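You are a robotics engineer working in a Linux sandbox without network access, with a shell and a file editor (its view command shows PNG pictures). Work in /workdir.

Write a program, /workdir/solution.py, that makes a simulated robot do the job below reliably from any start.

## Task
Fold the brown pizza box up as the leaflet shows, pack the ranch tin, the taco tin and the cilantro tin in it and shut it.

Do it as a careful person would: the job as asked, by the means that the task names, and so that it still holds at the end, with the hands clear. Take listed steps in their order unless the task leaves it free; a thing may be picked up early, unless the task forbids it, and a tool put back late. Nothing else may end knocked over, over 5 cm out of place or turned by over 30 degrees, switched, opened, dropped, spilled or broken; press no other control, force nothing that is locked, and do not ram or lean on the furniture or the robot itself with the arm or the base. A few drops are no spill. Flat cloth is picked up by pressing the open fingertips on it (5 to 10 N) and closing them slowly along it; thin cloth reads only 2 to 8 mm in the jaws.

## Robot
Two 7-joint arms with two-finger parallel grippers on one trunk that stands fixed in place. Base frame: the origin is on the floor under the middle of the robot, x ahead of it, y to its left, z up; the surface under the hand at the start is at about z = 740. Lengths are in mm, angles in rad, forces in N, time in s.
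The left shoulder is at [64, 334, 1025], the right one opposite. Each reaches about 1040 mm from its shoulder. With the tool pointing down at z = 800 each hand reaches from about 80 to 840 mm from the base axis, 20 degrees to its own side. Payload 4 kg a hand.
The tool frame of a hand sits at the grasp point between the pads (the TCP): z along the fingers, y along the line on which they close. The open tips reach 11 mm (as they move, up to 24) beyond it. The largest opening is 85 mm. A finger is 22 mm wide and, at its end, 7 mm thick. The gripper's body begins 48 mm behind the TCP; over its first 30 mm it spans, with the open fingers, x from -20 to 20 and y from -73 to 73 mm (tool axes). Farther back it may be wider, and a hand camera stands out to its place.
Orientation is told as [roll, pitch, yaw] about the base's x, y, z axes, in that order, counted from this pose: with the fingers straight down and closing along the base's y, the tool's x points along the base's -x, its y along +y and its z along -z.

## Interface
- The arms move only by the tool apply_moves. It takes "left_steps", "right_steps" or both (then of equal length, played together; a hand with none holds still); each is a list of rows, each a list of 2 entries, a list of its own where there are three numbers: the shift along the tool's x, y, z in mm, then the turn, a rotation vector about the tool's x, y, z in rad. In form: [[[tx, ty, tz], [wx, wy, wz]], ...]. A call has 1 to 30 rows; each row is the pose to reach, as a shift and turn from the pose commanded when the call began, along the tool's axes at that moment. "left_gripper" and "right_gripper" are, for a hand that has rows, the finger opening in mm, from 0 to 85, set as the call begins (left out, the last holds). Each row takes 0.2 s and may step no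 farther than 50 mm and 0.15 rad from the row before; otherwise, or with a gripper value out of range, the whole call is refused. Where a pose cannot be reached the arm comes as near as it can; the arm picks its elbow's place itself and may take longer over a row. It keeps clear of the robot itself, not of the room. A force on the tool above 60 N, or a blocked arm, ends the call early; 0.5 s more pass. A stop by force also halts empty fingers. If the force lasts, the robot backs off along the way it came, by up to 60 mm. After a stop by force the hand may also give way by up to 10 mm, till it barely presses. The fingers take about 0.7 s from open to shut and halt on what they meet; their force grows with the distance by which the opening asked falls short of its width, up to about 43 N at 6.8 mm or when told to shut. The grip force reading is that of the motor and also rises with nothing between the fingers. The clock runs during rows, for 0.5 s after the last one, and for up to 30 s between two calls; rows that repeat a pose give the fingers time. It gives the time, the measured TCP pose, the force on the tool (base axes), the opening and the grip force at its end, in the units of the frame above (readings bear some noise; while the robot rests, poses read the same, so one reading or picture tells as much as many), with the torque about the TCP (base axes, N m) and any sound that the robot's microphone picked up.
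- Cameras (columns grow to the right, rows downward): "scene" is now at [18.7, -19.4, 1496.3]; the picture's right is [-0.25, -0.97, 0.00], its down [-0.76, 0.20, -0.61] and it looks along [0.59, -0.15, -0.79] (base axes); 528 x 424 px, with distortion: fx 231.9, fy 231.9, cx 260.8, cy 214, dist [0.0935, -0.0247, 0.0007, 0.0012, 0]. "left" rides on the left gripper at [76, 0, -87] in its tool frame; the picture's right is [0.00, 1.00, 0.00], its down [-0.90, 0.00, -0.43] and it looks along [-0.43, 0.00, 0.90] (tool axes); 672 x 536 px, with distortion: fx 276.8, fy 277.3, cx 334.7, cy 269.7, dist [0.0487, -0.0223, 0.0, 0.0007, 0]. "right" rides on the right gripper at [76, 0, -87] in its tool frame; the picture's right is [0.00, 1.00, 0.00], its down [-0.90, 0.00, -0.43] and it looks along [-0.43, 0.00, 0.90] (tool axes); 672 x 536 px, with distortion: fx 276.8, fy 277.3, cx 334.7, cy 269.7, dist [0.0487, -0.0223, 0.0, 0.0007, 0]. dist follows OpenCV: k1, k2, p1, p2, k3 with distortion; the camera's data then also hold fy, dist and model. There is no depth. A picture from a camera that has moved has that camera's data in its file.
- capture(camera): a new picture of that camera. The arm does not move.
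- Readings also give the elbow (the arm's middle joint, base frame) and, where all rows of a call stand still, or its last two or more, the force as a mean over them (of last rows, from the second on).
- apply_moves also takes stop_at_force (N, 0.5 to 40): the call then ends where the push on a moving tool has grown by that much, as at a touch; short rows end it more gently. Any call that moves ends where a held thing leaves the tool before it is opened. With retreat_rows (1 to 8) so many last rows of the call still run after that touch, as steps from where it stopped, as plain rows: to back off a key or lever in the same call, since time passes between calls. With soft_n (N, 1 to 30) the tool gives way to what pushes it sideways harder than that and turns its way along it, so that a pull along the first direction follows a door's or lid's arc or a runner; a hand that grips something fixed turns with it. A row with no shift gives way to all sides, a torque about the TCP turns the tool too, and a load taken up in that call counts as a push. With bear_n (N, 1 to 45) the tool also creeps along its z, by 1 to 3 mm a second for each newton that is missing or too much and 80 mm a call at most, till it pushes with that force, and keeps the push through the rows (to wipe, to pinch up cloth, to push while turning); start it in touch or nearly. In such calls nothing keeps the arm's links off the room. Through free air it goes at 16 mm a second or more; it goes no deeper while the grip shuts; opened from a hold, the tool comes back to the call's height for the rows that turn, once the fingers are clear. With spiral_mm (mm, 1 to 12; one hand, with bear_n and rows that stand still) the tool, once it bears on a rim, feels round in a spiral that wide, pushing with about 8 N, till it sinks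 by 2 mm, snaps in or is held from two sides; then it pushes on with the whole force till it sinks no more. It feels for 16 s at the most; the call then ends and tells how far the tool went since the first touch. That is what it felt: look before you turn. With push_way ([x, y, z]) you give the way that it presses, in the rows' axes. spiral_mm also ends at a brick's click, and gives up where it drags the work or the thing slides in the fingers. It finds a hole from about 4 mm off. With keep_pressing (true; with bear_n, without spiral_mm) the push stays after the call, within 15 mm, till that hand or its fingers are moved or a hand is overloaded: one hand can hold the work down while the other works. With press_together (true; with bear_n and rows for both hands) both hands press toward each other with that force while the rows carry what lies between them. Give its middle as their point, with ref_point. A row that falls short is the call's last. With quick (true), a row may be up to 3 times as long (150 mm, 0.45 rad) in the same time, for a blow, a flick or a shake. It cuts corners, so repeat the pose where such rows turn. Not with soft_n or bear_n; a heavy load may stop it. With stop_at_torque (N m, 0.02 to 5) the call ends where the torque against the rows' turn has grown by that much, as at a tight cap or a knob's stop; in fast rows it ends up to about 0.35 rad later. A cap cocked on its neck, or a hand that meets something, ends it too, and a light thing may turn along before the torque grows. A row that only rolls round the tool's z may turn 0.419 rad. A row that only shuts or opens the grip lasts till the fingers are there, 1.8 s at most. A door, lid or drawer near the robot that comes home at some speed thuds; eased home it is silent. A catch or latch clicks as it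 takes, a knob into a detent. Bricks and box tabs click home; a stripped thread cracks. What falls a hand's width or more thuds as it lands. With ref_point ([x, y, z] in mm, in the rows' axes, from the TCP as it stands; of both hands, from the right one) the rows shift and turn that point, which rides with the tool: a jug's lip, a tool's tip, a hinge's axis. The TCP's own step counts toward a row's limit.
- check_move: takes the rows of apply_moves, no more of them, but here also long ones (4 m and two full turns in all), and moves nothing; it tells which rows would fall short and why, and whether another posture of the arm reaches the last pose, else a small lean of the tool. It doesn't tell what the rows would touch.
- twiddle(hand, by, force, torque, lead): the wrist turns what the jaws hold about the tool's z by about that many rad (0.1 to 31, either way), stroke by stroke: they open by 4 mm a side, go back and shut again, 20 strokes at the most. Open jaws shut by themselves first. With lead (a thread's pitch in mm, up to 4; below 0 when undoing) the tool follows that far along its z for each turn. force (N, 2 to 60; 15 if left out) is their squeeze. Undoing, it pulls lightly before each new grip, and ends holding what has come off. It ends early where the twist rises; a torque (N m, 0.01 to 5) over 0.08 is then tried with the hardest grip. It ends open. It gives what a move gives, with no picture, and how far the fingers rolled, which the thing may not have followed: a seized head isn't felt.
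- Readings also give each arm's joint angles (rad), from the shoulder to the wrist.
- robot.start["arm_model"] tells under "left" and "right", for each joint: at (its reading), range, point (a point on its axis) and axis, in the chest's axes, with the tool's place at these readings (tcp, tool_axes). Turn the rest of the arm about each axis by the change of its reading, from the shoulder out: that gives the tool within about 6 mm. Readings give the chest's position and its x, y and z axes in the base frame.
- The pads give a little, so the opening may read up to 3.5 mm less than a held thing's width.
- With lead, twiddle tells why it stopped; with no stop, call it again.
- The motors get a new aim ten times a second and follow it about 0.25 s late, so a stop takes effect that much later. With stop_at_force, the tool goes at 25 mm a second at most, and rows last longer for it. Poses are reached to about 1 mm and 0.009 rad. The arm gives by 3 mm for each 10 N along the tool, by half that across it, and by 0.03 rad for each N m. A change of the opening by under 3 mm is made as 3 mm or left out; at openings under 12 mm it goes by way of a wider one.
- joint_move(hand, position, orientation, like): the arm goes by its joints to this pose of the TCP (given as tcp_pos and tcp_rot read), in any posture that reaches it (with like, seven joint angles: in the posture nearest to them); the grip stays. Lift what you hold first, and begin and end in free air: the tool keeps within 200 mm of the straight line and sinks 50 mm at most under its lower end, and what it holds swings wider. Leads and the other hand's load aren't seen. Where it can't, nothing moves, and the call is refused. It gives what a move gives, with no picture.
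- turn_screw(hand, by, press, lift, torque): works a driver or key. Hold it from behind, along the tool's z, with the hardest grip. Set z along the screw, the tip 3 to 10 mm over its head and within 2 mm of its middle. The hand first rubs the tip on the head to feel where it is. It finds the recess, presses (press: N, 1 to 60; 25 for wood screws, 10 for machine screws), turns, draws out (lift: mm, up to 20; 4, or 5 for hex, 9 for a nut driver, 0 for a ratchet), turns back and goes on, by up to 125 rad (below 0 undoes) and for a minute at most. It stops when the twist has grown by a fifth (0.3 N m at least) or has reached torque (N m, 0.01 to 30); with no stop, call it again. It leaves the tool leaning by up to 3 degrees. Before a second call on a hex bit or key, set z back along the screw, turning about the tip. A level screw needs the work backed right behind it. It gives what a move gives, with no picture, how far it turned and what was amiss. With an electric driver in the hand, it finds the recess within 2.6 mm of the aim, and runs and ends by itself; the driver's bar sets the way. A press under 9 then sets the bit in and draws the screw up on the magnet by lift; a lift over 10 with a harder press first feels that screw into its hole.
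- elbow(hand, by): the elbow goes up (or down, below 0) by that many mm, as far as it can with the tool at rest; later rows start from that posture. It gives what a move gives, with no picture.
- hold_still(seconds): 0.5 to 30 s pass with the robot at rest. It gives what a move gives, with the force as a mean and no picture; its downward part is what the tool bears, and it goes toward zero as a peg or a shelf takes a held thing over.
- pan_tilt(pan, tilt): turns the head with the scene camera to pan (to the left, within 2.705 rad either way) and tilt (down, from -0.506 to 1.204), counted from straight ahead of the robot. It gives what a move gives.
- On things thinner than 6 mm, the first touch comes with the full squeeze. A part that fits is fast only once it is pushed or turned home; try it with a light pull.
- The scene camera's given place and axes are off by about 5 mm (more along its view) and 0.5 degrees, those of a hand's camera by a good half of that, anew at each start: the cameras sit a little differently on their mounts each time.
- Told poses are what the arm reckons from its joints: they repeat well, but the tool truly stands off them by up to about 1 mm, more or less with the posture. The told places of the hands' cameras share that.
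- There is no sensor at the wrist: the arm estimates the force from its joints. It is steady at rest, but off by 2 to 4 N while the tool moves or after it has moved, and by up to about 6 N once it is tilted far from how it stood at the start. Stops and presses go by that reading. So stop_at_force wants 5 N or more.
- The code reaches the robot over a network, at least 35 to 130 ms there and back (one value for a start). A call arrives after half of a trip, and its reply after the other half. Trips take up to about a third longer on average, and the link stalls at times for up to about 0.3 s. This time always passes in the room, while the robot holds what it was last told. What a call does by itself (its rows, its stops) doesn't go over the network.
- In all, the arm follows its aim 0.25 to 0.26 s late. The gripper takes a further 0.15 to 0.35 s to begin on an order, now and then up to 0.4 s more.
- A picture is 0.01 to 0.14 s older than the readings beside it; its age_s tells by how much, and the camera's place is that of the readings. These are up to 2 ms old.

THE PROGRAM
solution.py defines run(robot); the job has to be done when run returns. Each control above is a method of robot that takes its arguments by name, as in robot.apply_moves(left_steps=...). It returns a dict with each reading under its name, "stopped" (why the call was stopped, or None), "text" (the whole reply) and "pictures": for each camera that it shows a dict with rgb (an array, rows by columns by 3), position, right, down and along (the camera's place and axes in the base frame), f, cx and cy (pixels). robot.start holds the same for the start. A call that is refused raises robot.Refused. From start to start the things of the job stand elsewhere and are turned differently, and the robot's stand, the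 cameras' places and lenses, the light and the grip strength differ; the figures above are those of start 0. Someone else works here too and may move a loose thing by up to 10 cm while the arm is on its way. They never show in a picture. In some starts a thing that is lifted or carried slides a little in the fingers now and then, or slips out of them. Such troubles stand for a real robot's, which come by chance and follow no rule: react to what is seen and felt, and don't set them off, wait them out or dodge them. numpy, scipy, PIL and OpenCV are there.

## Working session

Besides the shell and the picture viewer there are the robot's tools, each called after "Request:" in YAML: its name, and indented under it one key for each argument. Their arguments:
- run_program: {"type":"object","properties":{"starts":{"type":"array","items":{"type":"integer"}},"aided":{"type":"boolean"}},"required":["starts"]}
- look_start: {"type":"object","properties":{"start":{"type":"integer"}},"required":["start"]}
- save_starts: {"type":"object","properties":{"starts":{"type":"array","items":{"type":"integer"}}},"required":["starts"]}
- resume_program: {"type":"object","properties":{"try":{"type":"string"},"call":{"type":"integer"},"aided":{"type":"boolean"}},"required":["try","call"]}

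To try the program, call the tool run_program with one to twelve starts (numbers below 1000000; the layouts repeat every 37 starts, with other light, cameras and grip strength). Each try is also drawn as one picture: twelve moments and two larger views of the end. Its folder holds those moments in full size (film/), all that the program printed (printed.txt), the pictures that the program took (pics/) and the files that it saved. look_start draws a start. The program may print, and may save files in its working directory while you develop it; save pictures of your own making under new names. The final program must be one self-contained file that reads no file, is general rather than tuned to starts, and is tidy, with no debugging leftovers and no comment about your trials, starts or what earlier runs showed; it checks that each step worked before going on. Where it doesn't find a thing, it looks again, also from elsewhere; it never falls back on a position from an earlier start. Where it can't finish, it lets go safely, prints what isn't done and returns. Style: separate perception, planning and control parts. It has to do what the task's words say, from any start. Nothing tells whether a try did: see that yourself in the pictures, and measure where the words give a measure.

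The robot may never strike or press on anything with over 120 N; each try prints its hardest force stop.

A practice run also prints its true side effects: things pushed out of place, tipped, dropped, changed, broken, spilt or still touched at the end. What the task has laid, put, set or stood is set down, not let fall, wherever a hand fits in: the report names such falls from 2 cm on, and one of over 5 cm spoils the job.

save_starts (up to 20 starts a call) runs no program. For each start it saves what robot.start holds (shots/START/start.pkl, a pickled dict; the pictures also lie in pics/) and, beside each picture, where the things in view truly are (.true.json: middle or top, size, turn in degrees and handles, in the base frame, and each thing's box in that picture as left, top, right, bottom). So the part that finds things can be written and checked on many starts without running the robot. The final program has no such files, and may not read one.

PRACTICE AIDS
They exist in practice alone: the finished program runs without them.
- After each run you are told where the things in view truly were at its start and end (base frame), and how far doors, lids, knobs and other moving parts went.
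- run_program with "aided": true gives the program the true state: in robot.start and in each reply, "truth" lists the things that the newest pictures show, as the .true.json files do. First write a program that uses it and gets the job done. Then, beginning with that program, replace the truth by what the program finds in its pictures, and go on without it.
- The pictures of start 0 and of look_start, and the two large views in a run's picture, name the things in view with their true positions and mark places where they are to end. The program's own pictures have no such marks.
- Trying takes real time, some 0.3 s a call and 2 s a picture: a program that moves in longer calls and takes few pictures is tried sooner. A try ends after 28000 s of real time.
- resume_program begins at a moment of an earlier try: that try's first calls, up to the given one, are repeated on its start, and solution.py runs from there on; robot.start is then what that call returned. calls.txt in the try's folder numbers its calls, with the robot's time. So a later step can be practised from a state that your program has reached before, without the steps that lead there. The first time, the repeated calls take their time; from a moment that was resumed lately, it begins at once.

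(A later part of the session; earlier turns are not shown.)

Request:
run_program:
  starts: [0,2,13,24,32,36]
  aided: true

```text
start 0: the program ran to its end; ended at 547 s after 285 calls; force stops 0; side effects: none; picture: runs/066_start0/film.png
truly, at the start (base frame, mm): brown pizza box middle [545.0, -119.0, 741.0], turned 28.0 degrees; ranch tin middle [579.0, -451.0, 758.0], turned -95.0 degrees; brown pizza box inside top [545.0, -117.0, 743.0], turned 28.0 degrees; taco tin middle [669.0, -435.0, 758.0], turned -88.0 degrees; cilantro tin middle [759.0, -450.0, 758.0], turned -81.0 degrees; brown pizza box left lid wing middle [347.0, 24.0, 741.0], turned to 0.0 degrees (shut 90.0, open 0.0); brown pizza box left back ear middle [391.0, -77.0, 741.0], turned to 0.0 degrees (shut 90.0, open 0.0); brown pizza box lid middle [442.0, 72.0, 741.0], turned to -0.0 degrees (shut 90.0, open 0.0); brown pizza box back wall middle [492.0, -21.0, 741.0], turned to -0.0 degrees (shut 90.0, open 0.0); brown pizza box lid flap middle [393.0, 161.0, 741.0], turned to 0.0 degrees (shut 90.0, open 0.0); brown pizza box left front ear middle [497.0, -273.0, 741.0], turned to -0.0 degrees (shut 90.0, open 0.0); brown pizza box left side middle [443.0, -174.0, 741.0], turned to 0.0 degrees (shut 90.0, open 0.0); brown pizza box right lid wing middle [533.0, 125.0, 741.0], turned to 0.0 degrees (shut 90.0, open 0.0); brown pizza box right back ear middle [594.0, 34.0, 741.0], turned to 0.0 degrees (shut 90.0, open 0.0); seasoning board middle [669.0, -443.0, 744.0], turned -90.0 degrees; brown pizza box inner wall middle [625.0, -265.0, 741.0], turned to -0.0 degrees (shut 90.0, open 0.0)
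truly, at the end (base frame, mm): brown pizza box middle [498.0, -77.0, 741.0], turned -1.0 degrees; ranch tin middle [451.0, -96.0, 753.0], turned -36.0 degrees; brown pizza box inside top [498.0, -75.0, 743.0], turned -1.0 degrees; taco tin middle [494.0, -40.0, 753.0], turned -27.0 degrees; cilantro tin middle [540.0, -98.0, 753.0], turned -22.0 degrees; brown pizza box lid flap middle [499.0, 7.0, 949.0], turned to 63.3 degrees (shut 90.0, open 0.0); brown pizza box lid middle [499.0, 33.0, 861.0], turned to 44.8 degrees (shut 90.0, open 0.0); brown pizza box wall top middle [497.0, -161.0, 790.0], turned to 92.2 degrees (shut 90.0, open 0.0); brown pizza box right lid wing middle [584.0, 13.0, 862.0], turned to 96.7 degrees (shut 90.0, open 0.0); brown pizza box left lid wing middle [414.0, 15.0, 862.0], turned to 95.7 degrees (shut 90.0, open 0.0); brown pizza box front wall middle [497.0, -164.0, 766.0], turned to 89.4 degrees (shut 90.0, open 0.0); brown pizza box inner wall middle [497.0, -157.0, 766.0], turned to 86.9 degrees (shut 90.0, open 0.0); brown pizza box back wall middle [499.0, 25.0, 761.0], turned to 50.4 degrees (shut 90.0, open 0.0); brown pizza box left side middle [407.0, -76.0, 766.0], turned to 90.1 degrees (shut 90.0, open 0.0); brown pizza box right side middle [589.0, -78.0, 766.0], turned to 91.3 degrees (shut 90.0, open 0.0); brown pizza box left back ear middle [435.0, 6.0, 766.0], turned to 91.1 degrees (shut 90.0, open 0.0)
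truly, parts that move: brown pizza box left lid wing turns from 90 (shut) to 0 (open) degrees: 0 at the start, 0 to 164.8 on the way, 95.7 at the end; brown pizza box left back ear turns from 90 (shut) to 0 (open) degrees: 0 at the start, -59.2 to 172 on the way, 91.1 at the end; brown pizza box lid turns from 90 (shut) to 0 (open) degrees: -0 at the start, -1.1 to 79.4 on the way, 44.8 at the end; brown pizza box back wall turns from 90 (shut) to 0 (open) degrees: -0 at the start, -0.3 to 91.4 on the way, 50.4 at the end; brown pizza box lid flap turns from 90 (shut) to 0 (open) degrees: 0 at the start, 0 to 112 on the way, 63.3 at the end; brown pizza box left front ear turns from 90 (shut) to 0 (open) degrees: -0 at the start, -59.2 to 171.7 on the way, 89.6 at the end; brown pizza box left side turns from 90 (shut) to 0 (open) degrees: 0 at the start, 0 to 155 on the way, 90.1 at the end; brown pizza box right lid wing turns from 90 (shut) to 0 (open) degrees: 0 at the start, 0 to 166.6 on the way, 96.7 at the end

start 2: the program ran to its end; ended at 532 s after 286 calls; force stops 0; side effects: none; picture: runs/066_start2/film.png
truly, at the start (base frame, mm): brown pizza box middle [632.0, 14.0, 741.0], turned 2.0 degrees; ranch tin middle [707.0, -299.0, 758.0], turned 78.0 degrees; brown pizza box inside top [632.0, 16.0, 743.0], turned 2.0 degrees; taco tin middle [616.0, -304.0, 758.0], turned 85.0 degrees; cilantro tin middle [528.0, -278.0, 758.0], turned 92.0 degrees; brown pizza box left back ear middle [511.0, 120.0, 741.0], turned to 0.0 degrees (shut 90.0, open 0.0); brown pizza box back wall middle [627.0, 125.0, 741.0], turned to -0.0 degrees (shut 90.0, open 0.0); brown pizza box left lid wing middle [517.0, 230.0, 741.0],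 turned to 0.0 degrees (shut 90.0, open 0.0); brown pizza box left side middle [516.0, 9.0, 741.0], turned to 0.0 degrees (shut 90.0, open 0.0); brown pizza box lid middle [623.0, 231.0, 741.0], turned to 0.0 degrees (shut 90.0, open 0.0); seasoning board middle [617.0, -296.0, 744.0], turned 83.0 degrees; brown pizza box right back ear middle [743.0, 130.0, 741.0], turned to 0.0 degrees (shut 90.0, open 0.0); brown pizza box lid flap middle [618.0, 332.0, 741.0], turned to 0.0 degrees (shut 90.0, open 0.0); brown pizza box left front ear middle [521.0, -103.0, 741.0], turned to -0.0 degrees (shut 90.0, open 0.0); brown pizza box right lid wing middle [728.0, 239.0, 741.0], turned to 0.0 degrees (shut 90.0, open 0.0); brown pizza box right side middle [748.0, 19.0, 741.0], turned to 0.0 degrees (shut 90.0, open 0.0)
truly, at the end (base frame, mm): brown pizza box middle [494.0, -66.0, 741.0], turned 1.0 degrees; ranch tin middle [539.0, -86.0, 753.0], turned 138.0 degrees; brown pizza box inside top [494.0, -64.0, 743.0], turned 1.0 degrees; taco tin middle [488.0, -33.0, 753.0], turned 146.0 degrees; cilantro tin middle [443.0, -89.0, 753.0], turned 153.0 degrees; brown pizza box lid flap middle [493.0, 21.0, 949.0], turned to 63.8 degrees (shut 90.0, open 0.0); brown pizza box lid middle [492.0, 46.0, 861.0], turned to 44.1 degrees (shut 90.0, open 0.0); brown pizza box wall top middle [495.0, -150.0, 790.0], turned to 91.8 degrees (shut 90.0, open 0.0); brown pizza box left lid wing middle [408.0, 26.0, 862.0], turned to 96.5 degrees (shut 90.0, open 0.0); brown pizza box right lid wing middle [578.0, 28.0, 862.0], turned to 96.1 degrees (shut 90.0, open 0.0); brown pizza box front wall middle [495.0, -153.0, 766.0], turned to 89.4 degrees (shut 90.0, open 0.0); brown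 pizza box inner wall middle [495.0, -146.0, 766.0], turned to 87.3 degrees (shut 90.0, open 0.0); brown pizza box back wall middle [492.0, 36.0, 760.0], turned to 50.1 degrees (shut 90.0, open 0.0); brown pizza box right side middle [585.0, -65.0, 766.0], turned to 91.3 degrees (shut 90.0, open 0.0); brown pizza box left side middle [403.0, -67.0, 766.0], turned to 90.3 degrees (shut 90.0, open 0.0); brown pizza box left back ear middle [429.0, 15.0, 766.0], turned to 91.8 degrees (shut 90.0, open 0.0)
truly, parts that move: brown pizza box left back ear turns from 90 (shut) to 0 (open) degrees: 0 at the start, -62.9 to 171.5 on the way, 91.8 at the end; brown pizza box back wall turns from 90 (shut) to 0 (open) degrees: -0 at the start, -0.2 to 91.4 on the way, 50.1 at the end; brown pizza box left lid wing turns from 90 (shut) to 0 (open) degrees: 0 at the start, -0.5 to 166.4 on the way, 96.5 at the end; brown pizza box left side turns from 90 (shut) to 0 (open) degrees: 0 at the start, 0 to 156.3 on the way, 90.3 at the end; brown pizza box lid turns from 90 (shut) to 0 (open) degrees: 0 at the start, -1 to 78.8 on the way, 44.1 at the end; brown pizza box right back ear turns from 90 (shut) to 0 (open) degrees: 0 at the start, -68.8 to 172 on the way, 93.5 at the end; brown pizza box lid flap turns from 90 (shut) to 0 (open) degrees: 0 at the start, 0 to 113.2 on the way, 63.8 at the end; brown pizza box left front ear turns from 90 (shut) to 0 (open) degrees: -0 at the start, -62.9 to 171.4 on the way, 89.6 at the end

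start 13: the program ran to its end; ended at 536 s after 285 calls; force stops 0; side effects: none; picture: runs/066_start13/film.png
truly, at the start (base frame, mm): brown pizza box middle [583.0, -158.0, 741.0], turned 23.0 degrees; ranch tin middle [431.0, -509.0, 758.0], turned -82.0 degrees; brown pizza box inside top [582.0, -156.0, 743.0], turned 23.0 degrees; taco tin middle [516.0, -474.0, 758.0], turned -75.0 degrees; cilantro tin middle [607.0, -470.0, 758.0], turned -68.0 degrees; seasoning board middle [517.0, -482.0, 744.0], turned -77.0 degrees; brown pizza box left back ear middle [433.0, -101.0, 741.0], turned to 0.0 degrees (shut 90.0, open 0.0); brown pizza box back wall middle [540.0, -55.0, 741.0], turned to -0.0 degrees (shut 90.0, open 0.0); brown pizza box left lid wing middle [400.0, 4.0, 741.0], turned to 0.0 degrees (shut 90.0, open 0.0); brown pizza box left side middle [475.0, -203.0, 741.0], turned to 0.0 degrees (shut 90.0, open 0.0); brown pizza box lid middle [499.0, 43.0, 741.0], turned to 0.0 degrees (shut 90.0, open 0.0); brown pizza box left front ear middle [519.0, -306.0, 741.0], turned to -0.0 degrees (shut 90.0, open 0.0); brown pizza box right back ear middle [647.0, -11.0, 741.0], turned to 0.0 degrees (shut 90.0, open 0.0); brown pizza box lid flap middle [459.0, 136.0, 741.0], turned to 0.0 degrees (shut 90.0, open 0.0); brown pizza box right lid wing middle [595.0, 86.0, 741.0], turned to 0.0 degrees (shut 90.0, open 0.0); brown pizza box right side middle [690.0, -113.0, 741.0], turned to 0.0 degrees (shut 90.0, open 0.0)
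truly, at the end (base frame, mm): brown pizza box middle [497.0, -74.0, 741.0], turned -1.0 degrees; taco tin middle [493.0, -36.0, 753.0], turned -12.0 degrees; brown pizza box wall top middle [496.0, -158.0, 791.0], turned to 90.2 degrees (shut 90.0, open 0.0); brown pizza box front wall middle [496.0, -161.0, 766.0], turned to 89.4 degrees (shut 90.0, open 0.0); brown pizza box inner wall middle [496.0, -154.0, 766.0], turned to 89.0 degrees (shut 90.0, open 0.0); brown pizza box lid flap middle [496.0, -149.0, 764.0], turned to 85.6 degrees (shut 90.0, open 0.0); brown pizza box lid middle [497.0, -67.0, 787.0], turned to 94.2 degrees (shut 90.0, open 0.0); brown pizza box right lid wing middle [582.0, -71.0, 768.0], turned to 97.1 degrees (shut 90.0, open 0.0); brown pizza box left lid wing middle [412.0, -69.0, 768.0], turned to 95.9 degrees (shut 90.0, open 0.0); brown pizza box right side middle [588.0, -75.0, 766.0], turned to 91.3 degrees (shut 90.0, open 0.0); brown pizza box left side middle [406.0, -73.0, 766.0], turned to 89.9 degrees (shut 90.0, open 0.0); brown pizza box back wall middle [499.0, 13.0, 766.0], turned to 88.0 degrees (shut 90.0, open 0.0); brown pizza box left back ear middle [434.0, 8.0, 766.0], turned to 93.8 degrees (shut 90.0, open 0.0); brown pizza box right back ear middle [562.0, 6.0, 765.0], turned to 94.9 degrees (shut 90.0, open 0.0); seasoning board middle [525.0, -479.0, 744.0], turned -77.0 degrees; pizza box leaflet middle [894.0, -59.0, 873.0], turned -82.0 degrees
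truly, parts that move: brown pizza box left back ear turns from 90 (shut) to 0 (open) degrees: 0 at the start, -60.7 to 172 on the way, 93.8 at the end; brown pizza box back wall turns from 90 (shut) to 0 (open) degrees: -0 at the start, -0.1 to 90.7 on the way, 88 at the end; brown pizza box left lid wing turns from 90 (shut) to 0 (open) degrees: 0 at the start, 0 to 165.6 on the way, 95.9 at the end; brown pizza box left side turns from 90 (shut) to 0 (open) degrees: 0 at the start, 0 to 155.4 on the way, 89.9 at the end; brown pizza box lid turns from 90 (shut) to 0 (open) degrees: 0 at the start, -1.2 to 94.2 on the way, 94.2 at the end; brown pizza box left front ear turns from 90 (shut) to 0 (open) degrees: -0 at the start, -60.7 to 171.9 on the way, 89.6 at the end; brown pizza box right back ear turns from 90 (shut) to 0 (open) degrees: 0 at the start, -68.7 to 172 on the way, 94.9 at the end; brown pizza box lid flap turns from 90 (shut) to 0 (open) degrees: 0 at the start, 0 to 113.8 on the way, 85.6 at the end

start 24: the program ran to its end; ended at 514 s after 278 calls; force stops 0; side effects: none; picture: runs/066_start24/film.png
truly, at the start (base frame, mm): brown pizza box middle [517.0, 32.0, 741.0], turned -2.0 degrees; ranch tin middle [513.0, -328.0, 758.0], turned -118.0 degrees; brown pizza box inside top [517.0, 33.0, 743.0], turned -2.0 degrees; taco tin middle [602.0, -349.0, 758.0], turned -111.0 degrees; cilantro tin middle [678.0, -400.0, 758.0], turned -104.0 degrees; brown pizza box left side middle [401.0, 36.0, 741.0], turned to 0.0 degrees (shut 90.0, open 0.0); brown pizza box left front ear middle [397.0, -76.0, 741.0], turned to -0.0 degrees (shut 90.0, open 0.0); brown pizza box left back ear middle [405.0, 147.0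, 741.0], turned to 0.0 degrees (shut 90.0, open 0.0); brown pizza box front wall middle [513.0, -80.0, 741.0], turned to -0.0 degrees (shut 90.0, open 0.0); brown pizza box wall top middle [512.0, -107.0, 741.0], turned to -0.0 degrees (shut 90.0, open 0.0); brown pizza box inner wall middle [511.0, -135.0, 741.0], turned to 0.0 degrees (shut 90.0, open 0.0); brown pizza box back wall middle [521.0, 143.0, 741.0], turned to -0.0 degrees (shut 90.0, open 0.0); seasoning board middle [599.0, -357.0, 744.0], turned -113.0 degrees; brown pizza box right side middle [633.0, 27.0, 741.0], turned to 0.0 degrees (shut 90.0, open 0.0); brown pizza box left lid wing middle [419.0, 256.0, 741.0], turned to 0.0 degrees (shut 90.0, open 0.0); brown pizza box right front ear middle [629.0, -85.0, 741.0], turned to -0.0 degrees (shut 90.0, open 0.0)
truly, at the end (base frame, mm): brown pizza box middle [498.0, -75.0, 741.0], turned -1.0 degrees; ranch tin middle [454.0, -93.0, 753.0], turned -60.0 degrees; brown pizza box wall top middle [497.0, -158.0, 791.0], turned to 89.1 degrees (shut 90.0, open 0.0); brown pizza box front wall middle [497.0, -161.0, 766.0], turned to 89.4 degrees (shut 90.0, open 0.0); brown pizza box inner wall middle [497.0, -154.0, 766.0], turned to 90.1 degrees (shut 90.0, open 0.0); brown pizza box lid flap middle [497.0, -150.0, 767.0], turned to 86.7 degrees (shut 90.0, open 0.0); brown pizza box lid middle [498.0, -68.0, 789.0], turned to 93.1 degrees (shut 90.0, open 0.0); brown pizza box left lid wing middle [413.0, -69.0, 770.0], turned to 96.6 degrees (shut 90.0, open 0.0); brown pizza box right lid wing middle [583.0, -72.0, 770.0], turned to 96.9 degrees (shut 90.0, open 0.0); brown pizza box left side middle [406.0, -73.0, 766.0], turned to 89.4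 degrees (shut 90.0, open 0.0); brown pizza box right side middle [589.0, -76.0, 766.0], turned to 91.3 degrees (shut 90.0, open 0.0); brown pizza box back wall middle [499.0, 13.0, 766.0], turned to 87.9 degrees (shut 90.0, open 0.0); brown pizza box left back ear middle [435.0, 8.0, 766.0], turned to 92.7 degrees (shut 90.0, open 0.0); brown pizza box right back ear middle [563.0, 5.0, 765.0], turned to 94.7 degrees (shut 90.0, open 0.0); seasoning board middle [600.0, -356.0, 744.0], turned -113.0 degrees; pizza box leaflet middle [830.0, 46.0, 873.0], turned -93.0 degrees
truly, parts that move: brown pizza box left side turns from 90 (shut) to 0 (open) degrees: 0 at the start, 0 to 154.7 on the way, 89.4 at the end; brown pizza box left front ear turns from 90 (shut) to 0 (open) degrees: -0 at the start, -59 to 171.6 on the way, 89.6 at the end; brown pizza box left back ear turns from 90 (shut) to 0 (open) degrees: 0 at the start, -58.9 to 172 on the way, 92.7 at the end; brown pizza box front wall turns from 90 (shut) to 0 (open) degrees: -0 at the start, -0 to 90.6 on the way, 89.4 at the end; brown pizza box wall top turns from 90 (shut) to 0 (open) degrees: -0 at the start, -0 to 97.7 on the way, 89.1 at the end; brown pizza box inner wall turns from 90 (shut) to 0 (open) degrees: 0 at the start, -0.7 to 109.1 on the way, 90.1 at the end; brown pizza box back wall turns from 90 (shut) to 0 (open) degrees: -0 at the start, -0.2 to 90.7 on the way, 87.9 at the end; brown pizza box right side turns from 90 (shut) to 0 (open) degrees: 0 at the start, 0 to 158.2 on the way, 91.3 at the end

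start 32: the program ran to its end; ended at 537 s after 281 calls; force stops 0; side effects: none; picture: runs/066_start32/film.png
truly, at the start (base frame, mm): brown pizza box middle [640.0, -77.0, 741.0], turned -3.0 degrees; ranch tin middle [750.0, -498.0, 758.0], turned -74.0 degrees; brown pizza box inside top [640.0, -76.0, 743.0], turned -3.0 degrees; taco tin middle [828.0, -451.0, 758.0], turned -67.0 degrees; cilantro tin middle [918.0, -433.0, 758.0], turned -60.0 degrees; brown pizza box left back ear middle [530.0, 39.0, 741.0], turned to 0.0 degrees (shut 90.0, open 0.0); brown pizza box left side middle [524.0, -71.0, 741.0], turned to -0.0 degrees (shut 90.0, open 0.0); brown pizza box inner wall middle [631.0, -244.0, 741.0], turned to -0.0 degrees (shut 90.0, open 0.0); brown pizza box left front ear middle [518.0, -183.0, 741.0], turned to -0.0 degrees (shut 90.0, open 0.0); brown pizza box wall top middle [633.0, -216.0, 741.0], turned to -0.0 degrees (shut 90.0, open 0.0); brown pizza box left lid wing middle [546.0, 149.0, 741.0], turned to 0.0 degrees (shut 90.0, open 0.0); brown pizza box front wall middle [634.0, -188.0, 741.0], turned to -0.0 degrees (shut 90.0, open 0.0); brown pizza box back wall middle [646.0, 34.0, 741.0], turned to -0.0 degrees (shut 90.0, open 0.0); brown pizza box lid middle [652.0, 140.0, 741.0], turned to 0.0 degrees (shut 90.0, open 0.0); brown pizza box right front ear middle [750.0, -196.0, 741.0], turned to -0.0 degrees (shut 90.0, open 0.0); seasoning board middle [831.0, -458.0, 744.0], turned -69.0 degrees
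truly, at the end (base frame, mm): brown pizza box middle [586.0, -78.0, 741.0], turned -1.0 degrees; ranch tin middle [539.0, -97.0, 753.0], turned -15.0 degrees; brown pizza box inside top [586.0, -76.0, 743.0], turned -1.0 degrees; taco tin middle [582.0, -46.0, 753.0], turned -28.0 degrees; cilantro tin middle [622.0, -99.0, 753.0], turned -43.0 degrees; brown pizza box lid flap middle [588.0, 6.0, 949.0], turned to 64.0 degrees (shut 90.0, open 0.0); brown pizza box lid middle [588.0, 32.0, 860.0], turned to 45.1 degrees (shut 90.0, open 0.0); brown pizza box wall top middle [584.0, -162.0, 790.0], turned to 91.4 degrees (shut 90.0, open 0.0); brown pizza box right lid wing middle [673.0, 11.0, 862.0], turned to 96.1 degrees (shut 90.0, open 0.0); brown pizza box left lid wing middle [503.0, 15.0, 862.0], turned to 97.1 degrees (shut 90.0, open 0.0); brown pizza box front wall middle [584.0, -165.0, 766.0], turned to 89.4 degrees (shut 90.0, open 0.0); brown pizza box inner wall middle [584.0, -158.0, 766.0], turned to 87.8 degrees (shut 90.0, open 0.0); brown pizza box back wall middle [588.0, 24.0, 760.0], turned to 50.3 degrees (shut 90.0, open 0.0); brown pizza box right side middle [677.0, -80.0, 766.0], turned to 91.4 degrees (shut 90.0, open 0.0); brown pizza box left side middle [494.0, -76.0, 766.0], turned to 89.8 degrees (shut 90.0, open 0.0); brown pizza box right back ear middle [651.0, 2.0, 765.0], turned to 92.3 degrees (shut 90.0, open 0.0)
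truly, parts that move: brown pizza box left back ear turns from 90 (shut) to 0 (open) degrees: 0 at the start, -60.3 to 172 on the way, 95.8 at the end; brown pizza box left side turns from 90 (shut) to 0 (open) degrees: -0 at the start, -0.7 to 155.4 on the way, 89.8 at the end; brown pizza box inner wall turns from 90 (shut) to 0 (open) degrees: -0 at the start, -0.7 to 108.9 on the way, 87.8 at the end; brown pizza box left front ear turns from 90 (shut) to 0 (open) degrees: -0 at the start, -60.3 to 171.3 on the way, 89.6 at the end; brown pizza box wall top turns from 90 (shut) to 0 (open) degrees: -0 at the start, -0 to 97.4 on the way, 91.4 at the end; brown pizza box left lid wing turns from 90 (shut) to 0 (open) degrees: 0 at the start, -0.7 to 167.1 on the way, 97.1 at the end; brown pizza box front wall turns from 90 (shut) to 0 (open) degrees: -0 at the start, -0 to 90.6 on the way, 89.4 at the end; brown pizza box back wall turns from 90 (shut) to 0 (open) degrees: -0 at the start, -0.3 to 91.3 on the way, 50.3 at the end

start 36: the program ran to its end; ended at 546 s after 290 calls; force stops 0; side effects: none; picture: runs/066_start36/film.png
truly, at the start (base frame, mm): brown pizza box middle [653.0, 15.0, 741.0], turned 1.0 degrees; ranch tin middle [604.0, -378.0, 758.0], turned -106.0 degrees; brown pizza box inside top [653.0, 17.0, 743.0], turned 1.0 degrees; taco tin middle [695.0, -379.0, 758.0], turned -99.0 degrees; cilantro tin middle [781.0, -411.0, 758.0], turned -92.0 degrees; brown pizza box left back ear middle [536.0, 124.0, 741.0], turned to 0.0 degrees (shut 90.0, open 0.0); brown pizza box left side middle [537.0, 13.0, 741.0], turned to 0.0 degrees (shut 90.0, open 0.0); brown pizza box left lid wing middle [544.0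, 234.0, 741.0], turned to 0.0 degrees (shut 90.0, open 0.0); brown pizza box back wall middle [652.0, 126.0, 741.0], turned to -0.0 degrees (shut 90.0, open 0.0); brown pizza box left front ear middle [539.0, -99.0, 741.0], turned to -0.0 degrees (shut 90.0, open 0.0); brown pizza box inner wall middle [655.0, -152.0, 741.0], turned to -0.0 degrees (shut 90.0, open 0.0); brown pizza box lid middle [650.0, 232.0, 741.0], turned to 0.0 degrees (shut 90.0, open 0.0); seasoning board middle [694.0, -387.0, 744.0], turned -101.0 degrees; brown pizza box wall top middle [655.0, -124.0, 741.0], turned to -0.0 degrees (shut 90.0, open 0.0); brown pizza box front wall middle [655.0, -96.0, 741.0], turned to -0.0 degrees (shut 90.0, open 0.0)
truly, at the end (base frame, mm): brown pizza box middle [575.0, -80.0, 741.0], turned -1.0 degrees; ranch tin middle [529.0, -100.0, 753.0], turned -47.0 degrees; brown pizza box wall top middle [573.0, -164.0, 790.0], turned to 90.7 degrees (shut 90.0, open 0.0); brown pizza box front wall middle [573.0, -167.0, 766.0], turned to 89.4 degrees (shut 90.0, open 0.0); brown pizza box inner wall middle [573.0, -160.0, 766.0], turned to 89.0 degrees (shut 90.0, open 0.0); brown pizza box lid flap middle [573.0, -156.0, 764.0], turned to 84.9 degrees (shut 90.0, open 0.0); brown pizza box lid middle [575.0, -74.0, 787.0], turned to 94.3 degrees (shut 90.0, open 0.0); brown pizza box right lid wing middle [660.0, -77.0, 768.0], turned to 96.0 degrees (shut 90.0, open 0.0); brown pizza box back wall middle [576.0, 7.0, 766.0], turned to 88.0 degrees (shut 90.0, open 0.0); brown pizza box left lid wing middle [490.0, -75.0, 768.0], turned to 96.8 degrees (shut 90.0, open 0.0); brown pizza box right side middle [666.0, -82.0, 766.0], turned to 91.3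 degrees (shut 90.0, open 0.0); brown pizza box left side middle [483.0, -79.0, 766.0], turned to 90.2 degrees (shut 90.0, open 0.0); brown pizza box right back ear middle [639.0, 0.0, 765.0], turned to 94.1 degrees (shut 90.0, open 0.0); brown pizza box left back ear middle [512.0, 2.0, 766.0], turned to 93.4 degrees (shut 90.0, open 0.0); seasoning board middle [701.0, -383.0, 744.0], turned -100.0 degrees
truly, parts that move: brown pizza box left back ear turns from 90 (shut) to 0 (open) degrees: 0 at the start, -58.6 to 171.4 on the way, 93.4 at the end; brown pizza box left side turns from 90 (shut) to 0 (open) degrees: 0 at the start, 0 to 154.8 on the way, 90.2 at the end; brown pizza box left lid wing turns from 90 (shut) to 0 (open) degrees: 0 at the start, -0.1 to 166.5 on the way, 96.8 at the end; brown pizza box back wall turns from 90 (shut) to 0 (open) degrees: -0 at the start, -0.2 to 90.7 on the way, 88 at the end; brown pizza box left front ear turns from 90 (shut) to 0 (open) degrees: -0 at the start, -58.7 to 170.5 on the way, 89.6 at the end; brown pizza box inner wall turns from 90 (shut) to 0 (open) degrees: -0 at the start, -1 to 108.7 on the way, 89 at the end; brown pizza box lid turns from 90 (shut) to 0 (open) degrees: 0 at the start, -1 to 94.3 on the way, 94.3 at the end; brown pizza box wall top turns from 90 (shut) to 0 (open) degrees: -0 at the start, -0 to 97.8 on the way, 90.7 at the end
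```

```bash
cd /workdir; ./S2 066; ./S 066 0 14 60; ./S 066 13 14 60
```

```text
## 066_start0 285 calls
    plan blank(545.6,-118.7,28.2) edge 362.3074017933453 clear +220 -> (500.0,-30.0,0.0) (500.0,-75.0,0.0)
END Ns=90 Fs=91 Nfe=90 Ffe=90 Nbe=91 Fbe=112 fw=89 top=92 in=87 bw=50 lid=45 Nw=96 Fw=97 flap=63
ELB-25
## 066_start13 285 calls
    plan blank(582.3,-157.0,22.5) edge 356.4641307703024 clear +196 -> (500.0,-30.0,0.0) (500.0,-75.0,0.0)
END Ns=90 Fs=91 Nfe=90 Ffe=90 Nbe=96 Fbe=95 fw=89 top=90 in=89 bw=88 lid=94 Nw=96 Fw=97 flap=86
## 066_start2 286 calls
    plan blank(632.0,15.0,2.5) edge 406.6999008352666 clear +196 -> (500.0,38.4,0.0) (500.0,-61.6,0.0)
END Ns=90 Fs=91 Nfe=90 Ffe=90 Nbe=96 Fbe=94 fw=89 top=92 in=87 bw=50 lid=44 Nw=96 Fw=96 flap=64
ELB-83
## 066_start24 278 calls
    plan blank(516.5,32.6,-2.2) edge 311.23007171085885 clear +216 -> (500.0,-9.4,0.0) (500.0,-75.0,0.0)
END Ns=89 Fs=91 Nfe=90 Ffe=90 Nbe=96 Fbe=95 fw=89 top=89 in=90 bw=88 lid=93 Nw=97 Fw=97 flap=87
ELB-46
## 066_start32 281 calls
    plan blank(641.4,-77.1,-3.4) edge 508.7019552117122 clear +100 -> (588.7,-30.0,0.0) (588.7,-75.0,0.0)
END Ns=90 Fs=91 Nfe=90 Ffe=90 Nbe=96 Fbe=92 fw=89 top=91 in=88 bw=50 lid=45 Nw=97 Fw=96 flap=64
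## 066_start36 290 calls
    plan blank(653.2,15.1,0.7) edge 500.8940783302353 clear +256 -> (580.9,-30.0,0.0) (580.9,-75.0,0.0)
Trouble with rolling the front wall: the inner wall does not go home.
END Ns=90 Fs=91 Nfe=90 Ffe=90 Nbe=93 Fbe=96 fw=89 top=91 in=89 bw=88 lid=94 Nw=97 Fw=96 flap=85
ELB-50
== 14 shutting the lid call 255
256 506.4 travel<shut R[-0.5 -112.6 131.3] F[0 0 0] g0
257 511.2 travel<shut R[-0.3 -19.8 133.6] F[1 -1 1] g0
258 513.1 travel<shut elbow R[0.1 -19.8 133.2] F[-1 -1 -1] g0 q[0.5 0.5 0.3 1.7 -0.5 0.9 -1.5]
    fit (497.1,-85.8,-1.0) err(-0.2,-1.9,-0.2) q0.82 s59
    tin ranch h3.0 [ 449.7 -100.4  743. ] like 0.93 ([450.0, -102.0, 753.0], 0)
    tin taco h3.0 [493.2 -47.2 743. ] like 0.94 ([493.0, -47.0, 753.0], 0)
    tin cilantro h3.0 [ 540.4 -103.5  743. ] like 0.90 ([539.0, -105.0, 753.0], 0)
260 516.0 hold_rim<shut R[-1.6 -88. 50. ] F[3 0 13] g0
261 517.8 shut L[-0.6 256.8 78.3] F[0 0 0] g0
262 523.0 shut L[0.3 20.1 83.9] F[0 1 2] g0 bw=91 lid=64
263 524.0 shut L[0.1 20.7 85.4] F[-1 1 2] g0 R[-2. -88.9 50. ] F[2 -3 12] g0 flap=70
264 525.0 shut L[-0.2 22.2 87.3] F[-2 0 1] g0 R[-2. -87.9 50.3] F[3 -3 14] g0 lid=62 flap=79
265 526.2 shut L[-0. 23.6 88.4] F[-2 0 0] g0 R[-2.2 -88.1 51. ] F[0 -5 12] g0 flap=86
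266 527.4 shut L[0. 23.6 90.1] F[-2 0 0] g0 R[-2. -88.3 51.6] F[0 -6 17] g0 top=88 in=91 bw=88 flap=92
267 528.2 shut L[0.1 20.8 86.4] F[-1 0 2] g0 bw=90 flap=94
268 529.0 shut L[0.3 18.8 82.4] F[-1 1 4] g0 lid=66 flap=96
269 529.8 shut L[0.4 16.9 77.4] F[-1 0 4] g0 lid=71 flap=97
270 530.6 shut L[-0.1 15.4 73.2] F[-1 0 4] g0 lid=75
271 531.5 shut L[-0. 15.2 72.8] F[-3 4 10] g0
272 532.3 shut L[0.3 15.2 72.7] F[-5 6 16] g0 top=90 in=89
273 533.7 shut R[-1.9 -88.4 50.1] F[1 -1 13] g0 flap=96
274 534.5 shut L[0.5 15. 72.5] F[-7 9 23] g0 Fbe=100
275 535.3 shut L[0.4 14.7 72.5] F[-9 11 29] g0 Fbe=109
276 536.1 shut L[0.5 14.5 72.4] F[-11 14 36] g0 Fbe=112 top=92
277 537.3 rise<shut L[-0.3 13.9 149.9] F[0 0 0] g0 in=87 lid=79 flap=90
278 539.9 leave_rim<shut R[0.1 -86.7 131.7] F[-2 1 1] g0 Nbe=91 bw=76 lid=58 flap=63 ra[-46 -11 13] ta[-4 46 13] ci[43 -12 13] box(498.5,-76.8,-1.0)
279 542.4 travel<shut L[-0. 238.3 203.2] F[0 -1 0] g0 lid=45
280 543.4 travel<shut R[0.1 -18.9 132.6] F[0 0 0] g0
    fit (498.1,-78.5,-1.1) err(-0.6,-1.9,-0.4) q0.83 s42
282 544.8 travel<shut R[-0. -88.4 113. ] F[0 2 0] g0
    fit (496.8,-79.5,-0.5) err(-2.0,-2.9,0.2) q0.83 s33
284 546.1 travel<shut R[-0. -119.1 203.2] F[2 0 -1] g0 bw=50
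285 547.0 travel<shut elbow R[0.1 -118.7 202.8] F[2 0 -1] g0 q[0.3 0.4 0.3 1.7 -0.4 1.1 -1.4]
The box is folded, packed and shut.
END Ns=90 Fs=91 Nfe=90 Ffe=90 Nbe=91 Fbe=112 fw=89 top=92 in=87 bw=50 lid=45 Nw=96 Fw=97 flap=63
== 14 shutting the lid call 255
256 497.8 travel<shut R[0.2 -112.6 130.9] F[1 0 1] g0
257 501.9 travel<shut R[-0.3 -18.9 132.2] F[2 0 1] g0
258 503.8 travel<shut elbow R[0.2 -19.1 132.2] F[2 0 1] g0 q[0.5 0.5 0.3 1.7 -0.5 0.9 -1.5]
    fit (497.6,-75.2,-0.9) err(-0.5,-0.9,-0.1) q0.79 s58
    tin ranch h3.0 [451.2 -90.6 743. ] like 0.93 ([452.0, -93.0, 753.0], 0)
    tin taco h3.0 [493.1 -36.8 743. ] like 0.95 ([493.0, -37.0, 753.0], 0)
    tin cilantro h3.0 [543.7 -90.8 743. ] like 0.92 ([543.0, -93.0, 753.0], 0)
260 506.5 hold_rim<shut R[-0.2 -87.8 50.5] F[4 0 15] g0
261 508.3 shut L[0.1 257.7 77.5] F[0 2 0] g0
262 513.4 shut L[-0.2 21.3 83.9] F[-2 3 4] g0 bw=91 lid=64
263 514.5 shut L[-0.1 22.2 85.3] F[-1 4 4] g0 R[-0.8 -88.3 50.1] F[5 -3 14] g0 lid=62 flap=72
264 515.5 shut L[-0.2 22.9 86.7] F[-2 4 3] g0 R[-0.8 -88.3 50.5] F[4 -5 16] g0 flap=81
265 516.5 shut L[-0.2 23.9 88. ] F[-2 1 0] g0 R[-1. -88.6 51. ] F[3 -5 16] g0 lid=61 flap=88
266 517.4 shut L[-0.3 24.3 89.9] F[0 3 -1] g0 R[-0.9 -88.3 51.9] F[1 -6 18] g0 Nfe=91 top=88 in=91 bw=88 flap=94
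267 518.2 shut L[0.2 21.6 84.8] F[0 3 3] g0 bw=91 lid=63 flap=96
268 518.9 shut L[0.3 20.2 81.7] F[0 5 4] g0 lid=66 flap=98
269 519.7 shut L[0.5 18.5 77.3] F[-2 6 3] g0 lid=71
270 520.4 shut L[0.8 16.9 72.8] F[-1 4 2] g0 lid=75
271 521.2 shut L[0.8 14.9 68.3] F[0 3 2] g0 lid=80
272 521.9 shut L[0.8 14.9 67.8] F[-1 5 7] g0 top=90
273 523.3 shut R[-0.8 -87.7 50.1] F[5 -1 13] g0 in=89 lid=83 flap=96
274 524.0 shut L[0. 13.2 62. ] F[-1 4 4] g0 lid=85 flap=94
275 524.8 shut L[0.5 12.3 56.8] F[0 3 1] g0 lid=91 flap=90
276 525.5 shut L[0.4 11.5 54.8] F[1 3 2] g0 lid=92 flap=88
277 527.1 rise<shut L[0.5 11.3 149.8] F[-1 2 -1] g0 lid=94 flap=86
278 528.8 leave_rim<shut R[-0. -87.1 132.2] F[2 0 1] g0 Fbe=95 bw=88
279 530.6 travel<shut L[-0.5 240.1 202.9] F[-1 2 -1] g0
280 532.3 travel<shut R[0.3 -19.9 132.7] F[1 0 2] g0
    fit (497.6,-74.4,-2.7) err(-0.2,-0.8,-2.0) q0.82 s44
282 534.1 travel<shut R[0.2 -89. 112.9] F[2 0 2] g0
    fit (497.7,-75.8,-1.0) err(-0.1,-2.2,-0.3) q0.81 s46
284 535.3 travel<shut R[-0.2 -118.6 203.4] F[2 -1 1] g0
285 536.2 travel<shut elbow R[0.2 -118.2 202.6] F[1 -1 1] g0 q[0.3 0.4 0.3 1.7 -0.4 1.1 -1.4]
The box is folded, packed and shut.
END Ns=90 Fs=91 Nfe=90 Ffe=90 Nbe=96 Fbe=95 fw=89 top=90 in=89 bw=88 lid=94 Nw=96 Fw=97 flap=86
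```

```bash
cd /workdir; ./S 066 2 14 60 | sed -n 9,30p; ./S 066 32 14 60 | sed -n 9,30p; ./S 066 24 14 60 | sed -n 9,28p; ./S 066 36 6 60 | head -60; ls runs/066_start0 runs/066_start0/film
```

```text
262 505.3 hold_rim<shut R[-0.4 -89. 50. ] F[2 -1 13] g0 ELB-44
263 507.1 shut L[-1.3 256.4 77.5] F[-2 2 0] g0
264 512.3 shut L[-0.3 19.8 83.5] F[-1 1 2] g0 bw=91 lid=65
265 513.2 shut L[-0.3 20.5 84.7] F[-1 2 1] g0 R[-0.6 -89.3 50.2] F[1 -4 13] g0 flap=70
266 514.2 shut L[-0.8 22.3 86.1] F[-1 1 0] g0 R[-1. -88.9 50.7] F[2 -3 12] g0 lid=63 flap=77
267 515.1 shut L[-0.9 22.7 88.3] F[-1 1 0] g0 R[-1.1 -89. 51.5] F[1 -4 16] g0 flap=84
268 516.1 shut L[-0.4 23.5 89.9] F[-2 2 0] g0 R[-0.9 -89. 52.5] F[0 -5 17] g0 top=88 in=91 bw=88 flap=91
269 516.8 shut L[0.1 20.4 85.8] F[-2 3 2] g0 bw=90 flap=92
270 517.6 shut L[0.3 18.8 81.9] F[-2 4 3] g0 lid=67 flap=95
271 518.3 shut L[0.3 16.9 77.3] F[-2 3 3] g0 lid=71
272 519.1 shut L[0.4 15.7 73.7] F[-3 4 4] g0 lid=74
273 519.9 shut L[0.5 15.7 73.3] F[-5 7 11] g0 top=90 in=89
274 520.6 shut L[0.4 15.6 73.1] F[-6 10 17] g0 in=88
275 522.0 shut R[-0.8 -89.3 50.3] F[3 -2 12] g0 Fbe=99 top=92
276 522.7 shut L[0.6 15.3 72.9] F[-8 13 24] g0 Fbe=104
277 523.5 shut L[0.7 15. 72.8] F[-10 17 31] g0 Fbe=111
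278 524.3 shut L[0.8 14.8 72.8] F[-11 18 34] g0 Fbe=112
279 525.5 rise<shut L[-0.1 14. 149.5] F[-1 1 0] g0 lid=79 flap=90
280 527.2 leave_rim<shut R[0.6 -89. 132.6] F[0 1 -2] g0 Fbe=94 bw=76 lid=58 flap=64
281 529.0 travel<shut L[-0.8 239. 203.1] F[-3 1 -1] g0 lid=44
282 529.9 travel<shut R[0.2 -19.9 132.1] F[-1 0 -1] g0
    fit (494.5,-67.0,0.7) err(0.2,-1.4,0.0) q0.78 s36
    tin cilantro h3.0 [623.4 -98.9 743. ] like 0.92 ([622.0, -101.0, 753.0], 0)
257 507.0 hold_rim<shut R[0.5 -88.4 49.7] F[3 2 16] g0
258 508.9 shut L[0.3 256.2 78.4] F[2 -2 -1] g0
259 514.0 shut L[0.2 20.1 84. ] F[3 0 1] g0 bw=91 lid=65
260 515.0 shut L[0.1 20.6 85.7] F[2 1 2] g0 R[0.2 -88.5 49.8] F[3 -1 15] g0 lid=63 flap=71
261 515.9 shut L[0.1 22. 87.3] F[3 0 1] g0 R[0.4 -88.3 50.4] F[1 -4 15] g0 flap=79
262 516.9 shut L[-0.1 23.2 88.9] F[2 -1 1] g0 R[0.2 -88.6 51.1] F[2 -3 17] g0 bw=89 flap=85
263 517.8 shut L[-0.2 23.5 90.5] F[2 -1 0] g0 R[0.1 -88.5 51.9] F[1 -6 19] g0 top=88 in=91 flap=92
264 518.6 shut L[0. 20.3 86. ] F[2 0 3] g0 bw=91 flap=94
265 519.3 shut L[0.2 18.4 82.3] F[2 2 3] g0 lid=67 flap=96
266 520.1 shut L[0.3 17.1 78.4] F[1 2 4] g0 lid=70
267 520.8 shut L[0.1 15.5 74.2] F[2 3 3] g0 lid=74
268 521.6 shut L[0.3 15.1 73.1] F[-1 6 9] g0 top=90 in=89
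269 522.3 shut L[0.3 15.1 73. ] F[-3 8 13] g0
270 523.7 shut R[0.4 -88.4 50. ] F[3 -2 15] g0
271 524.4 shut L[0.6 14.9 72.8] F[-5 10 19] g0
272 525.3 shut L[0.6 14.6 72.7] F[-7 13 24] g0 Fbe=105
273 526.0 shut L[0.6 14.6 72.8] F[-8 14 27] g0 Fbe=110
274 527.9 rise<shut L[0.7 14.4 150.5] F[1 -2 -2] g0 lid=79 flap=91
275 529.8 leave_rim<shut R[0.3 -88.2 132.2] F[0 1 1] g0 Fbe=92 bw=75 lid=58 flap=64 box(586.5,-77.8,-1.0)
276 531.8 travel<shut L[0.3 239.8 203.2] F[2 -2 -2] g0 lid=45
277 533.5 travel<shut R[1.7 -20.2 133.8] F[0 2 -1] g0
254 486.8 hold_rim<shut R[-2. -88.4 50.2] F[4 0 11] g0
255 488.5 shut L[-0.5 256.6 78.7] F[2 0 0] g0
256 493.6 shut L[-0.1 20.8 84.5] F[-2 2 3] g0 bw=91 lid=63
257 494.6 shut L[-0.2 21.6 85.8] F[0 2 4] g0 R[-2. -89. 50.1] F[3 -2 10] g0 flap=68
258 495.5 shut L[-0.1 22.8 87.6] F[1 4 3] g0 R[-2.2 -88.6 50.5] F[2 -3 10] g0 lid=60 flap=79
259 496.5 shut L[-0.6 23.9 89.5] F[1 2 2] g0 R[-2.3 -88.7 51.2] F[2 -5 14] g0 flap=87
260 497.4 shut L[-0.2 24.7 91.1] F[1 0 2] g0 R[-2.3 -88.5 51.8] F[2 -6 13] g0 top=87 in=92 bw=89 flap=94
261 498.2 shut L[0.4 21.6 86.9] F[1 4 3] g0 bw=91 flap=97
262 498.9 shut L[0.5 19.6 82.9] F[1 2 5] g0 lid=65
263 499.7 shut L[0.3 17.7 78.6] F[1 4 6] g0 lid=69 flap=99
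264 500.4 shut L[0.3 16.1 74.3] F[1 4 3] g0 lid=73
265 501.1 shut L[0.5 15.3 70.2] F[2 4 5] g0 lid=77
266 501.9 shut L[0.5 14.6 68.1] F[0 5 7] g0 top=89 in=90 lid=79
267 503.2 shut R[-2.4 -88.5 50.1] F[4 -2 11] g0 lid=81 flap=96
268 504.0 shut L[0.5 12.8 61.9] F[0 3 3] g0 lid=85 flap=94
269 504.7 shut L[0.6 12.7 59.8] F[0 4 6] g0 lid=87 flap=93
270 505.5 shut L[0.4 11.2 56.1] F[2 3 3] g0 lid=90 flap=90
271 506.8 rise<shut L[-0.2 12. 150.9] F[2 -1 -1] g0 lid=93 flap=88
272 508.7 leave_rim<shut R[-1. -87.7 132.6] F[1 1 -1] g0 Fbe=95 bw=88
273 510.5 travel<shut L[-0.9 240.1 203.6] F[1 -1 1] g0
== 6 rolling the front wall call 101
102 196.2 travel<roll_front R[0.6 -199.4 120.8] F[0 0 0] g0
103 199.1 __init__<roll_front L[0.2 13.1 5.2] F[5 -6 32] g0
104 199.9 brace<__init__ L[0.3 13.1 5.1] F[0 0 32] g0
105 200.7 brace<roll_front L[0.3 13.1 5. ] F[1 6 29] g0
106 202.8 raise_edge<roll_front R[-0.9 -195.3 -0.2] F[0 -7 3] g0
107 204.8 push_along<raise_edge R[-0.6 -194.4 -0.3] F[2 -13 2] g0
108 208.9 push_along<raise_edge R[-0.8 -172.7 47.8] F[1 -6 4] g0 fw=6 top=36 in=14
109 210.7 raise_edge<roll_front R[1.7 -207.5 11.2] F[1 0 0] g0 fw=-0 top=12 in=-1
110 215.3 roll_front R[-0.1 -110.4 88.1] F[0 0 1] g0 top=17
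111 216.0 brace<roll_front L[0.2 13. 4.9] F[0 3 31] g0
112 219.6 roll_front R[1.7 -71.8 31.5] F[0 -4 6] g44
113 221.0 roll_front R[-0.2 -72.2 20.4] F[0 0 0] g34
114 222.3 roll_front R[-0.2 -74.8 5.3] F[1 0 1] g28
115 224.3 roll_front R[0. -78.3 6.2] F[1 0 1] g0
Trouble with rolling the front wall: the inner wall does not go home.
116 225.7 rise<let_go R[-0. -78.3 130.9] F[1 0 0] g0
117 227.8 rise<let_go L[7. 7.8 133.1] F[-1 -1 0] g0
== 6 rolling the front wall call 117
118 229.0 travel<roll_front R[1. -200.3 120. ] F[0 0 1] g0
119 231.4 __init__<roll_front L[-1. 15.4 5. ] F[5 -5 33] g0
120 232.2 brace<__init__ L[-1. 15.4 5. ] F[0 -1 32] g0
121 232.9 brace<roll_front L[-0.9 15.3 4.8] F[2 7 30] g0
122 235.1 raise_edge<roll_front R[0.6 -200.8 -0.3] F[-1 -12 5] g0
123 237.1 push_along<raise_edge R[0.6 -200.7 -0.3] F[1 -12 3] g0
124 241.2 push_along<raise_edge R[0. -157.4 46.2] F[1 -3 2] g0 fw=9 top=62 in=12
125 242.2 raise_edge<roll_front R[0.1 -157.4 92.8] F[0 -1 1] g0 fw=-0 top=28 in=0
126 243.7 raise_edge<roll_front R[0.4 -202.4 14.5] F[0 1 0] g0
127 248.3 roll_front R[0.7 -112.1 88.1] F[0 0 1] g0 fw=49 top=50 in=8
128 249.1 brace<roll_front L[-1. 15. 4.8] F[0 3 31] g0
129 253.1 roll_front R[2. -69.5 33.8] F[-1 -2 10] g43 Nfe=92 fw=88 top=95 in=22
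130 254.5 roll_front R[1.7 -71.7 22.6] F[3 -1 7] g35 Nfe=90 Ffe=90 top=98 in=39
131 256.2 roll_front R[1.1 -74.9 7.8] F[0 0 1] g28 in=58 STOP stopped in row 4 (right hand): the held thing left the tool; the commanded pose is now the measured one
132 257.0 roll_front L[-0.5 15.2 5. ] F[-1 5 30] g0 R[1.6 -75.2 7.6] F[0 1 4] g28
133 259.7 roll_front R[1.5 -84.3 8.1] F[1 -5 4] g9 fw=90 top=72 in=109
134 260.9 roll_front R[1.4 -84.2 8.1] F[3 -1 -3] g9
135 262.4 release<roll_front L[0.9 13.5 91.7] F[-1 0 -1] g0
136 264.8 travel<roll_front L[1.2 226.5 134. ] F[0 -1 -1] g0
137 266.3 travel<roll_front L[-0.4 230.9 132.9] F[0 -1 -1] g0
138 267.4 roll_front R[1.5 -123.8 9.4] F[-1 0 1] g9 box(578.9,-73.9,-0.3)
139 270.4 roll_front R[0.2 -83.5 99.6] F[2 0 1] g60 top=75 in=104
== 7 locking the front wall call 139
140 274.1 travel<lock_front R[0.3 -19.8 132.3] F[0 0 1] g0
    fit (579.7,-76.0,-0.0) err(0.5,-1.4,-0.1) q0.76 s73
142 277.8 lock_front R[-0.3 -88.5 112.1] F[0 0 -1] g0 top=87 in=92 heard: click, click
== 8 raising the back wall call 142
143 278.9 travel<pinch_front R[0.2 -19.3 133.7] F[-1 0 0] g0
    fit (578.6,-76.1,-0.3) err(0.5,-1.3,0.0) q0.86 s60
145 283.0 travel<pinch_front R[-0.1 -83.6 100.2] F[0 0 1] g36
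146 285.1 pinch_front<raise_back R[0.4 -83.7 18.7] F[1 -1 1] g36
147 286.9 pinch_front<raise_back R[0.6 -83.9 10.4] F[1 0 7] g9
148 288.8 travel<swing_lid_up L[-0.6 362.2 25.4] F[1 0 0] g0
149 290.4 swing_lid_up<raise_back R[0.1 -85.8 10.3] F[-2 1 5] g9 box(577.9,-76.9,-0.3) tilt11
150 291.8 swing_lid_up<raise_back L[-0.4 321.3 23.3] F[1 4 0] g0
151 293.1 swing_lid_up<raise_back R[0.3 -85.7 10.2] F[0 -4 9] g9 lid=8
152 299.7 swing_lid_up<raise_back L[-1.1 46.2 201.3] F[0 3 1] g0 lid=16 flap=2
153 300.4 swing_lid_up<raise_back L[-1.1 46.2 201.4] F[0 3 1] g0
154 303.6 swing_lid_up<raise_back L[-0.2 312.1 83.5] F[0 -2 1] g0 lid=3
155 308.6 raise_back L[-1.3 272.7 3.6] F[0 0 6] g0 lid=-0
156 312.1 wait<raise_back hold_still L[-1.3 272.7 3.6] F[0 0 6] g0 R[-0. -84.9 9.5] F[-1 -2 8] g9
runs/066_start0:
calls.txt
film
film.png
fits.jsonl
log.txt
pics
printed.txt
solution.py
state_0_0.json
state_10_191.json
state_11_204.json
state_12_222.json
state_13_239.json
state_14_255.json
state_1_0.json
state_2_21.json
state_3_40.json
state_4_78.json
state_5_92.json
state_6_111.json
state_7_131.json
state_8_134.json
state_9_151.json

runs/066_start0/film:
00_0s.png
01_31s.png
02_56s.png
03_80s.png
04_104s.png
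05_134s.png
06_188s.png
07_242s.png
08_299s.png
09_376s.png
10_463s.png
11_547s.png
```

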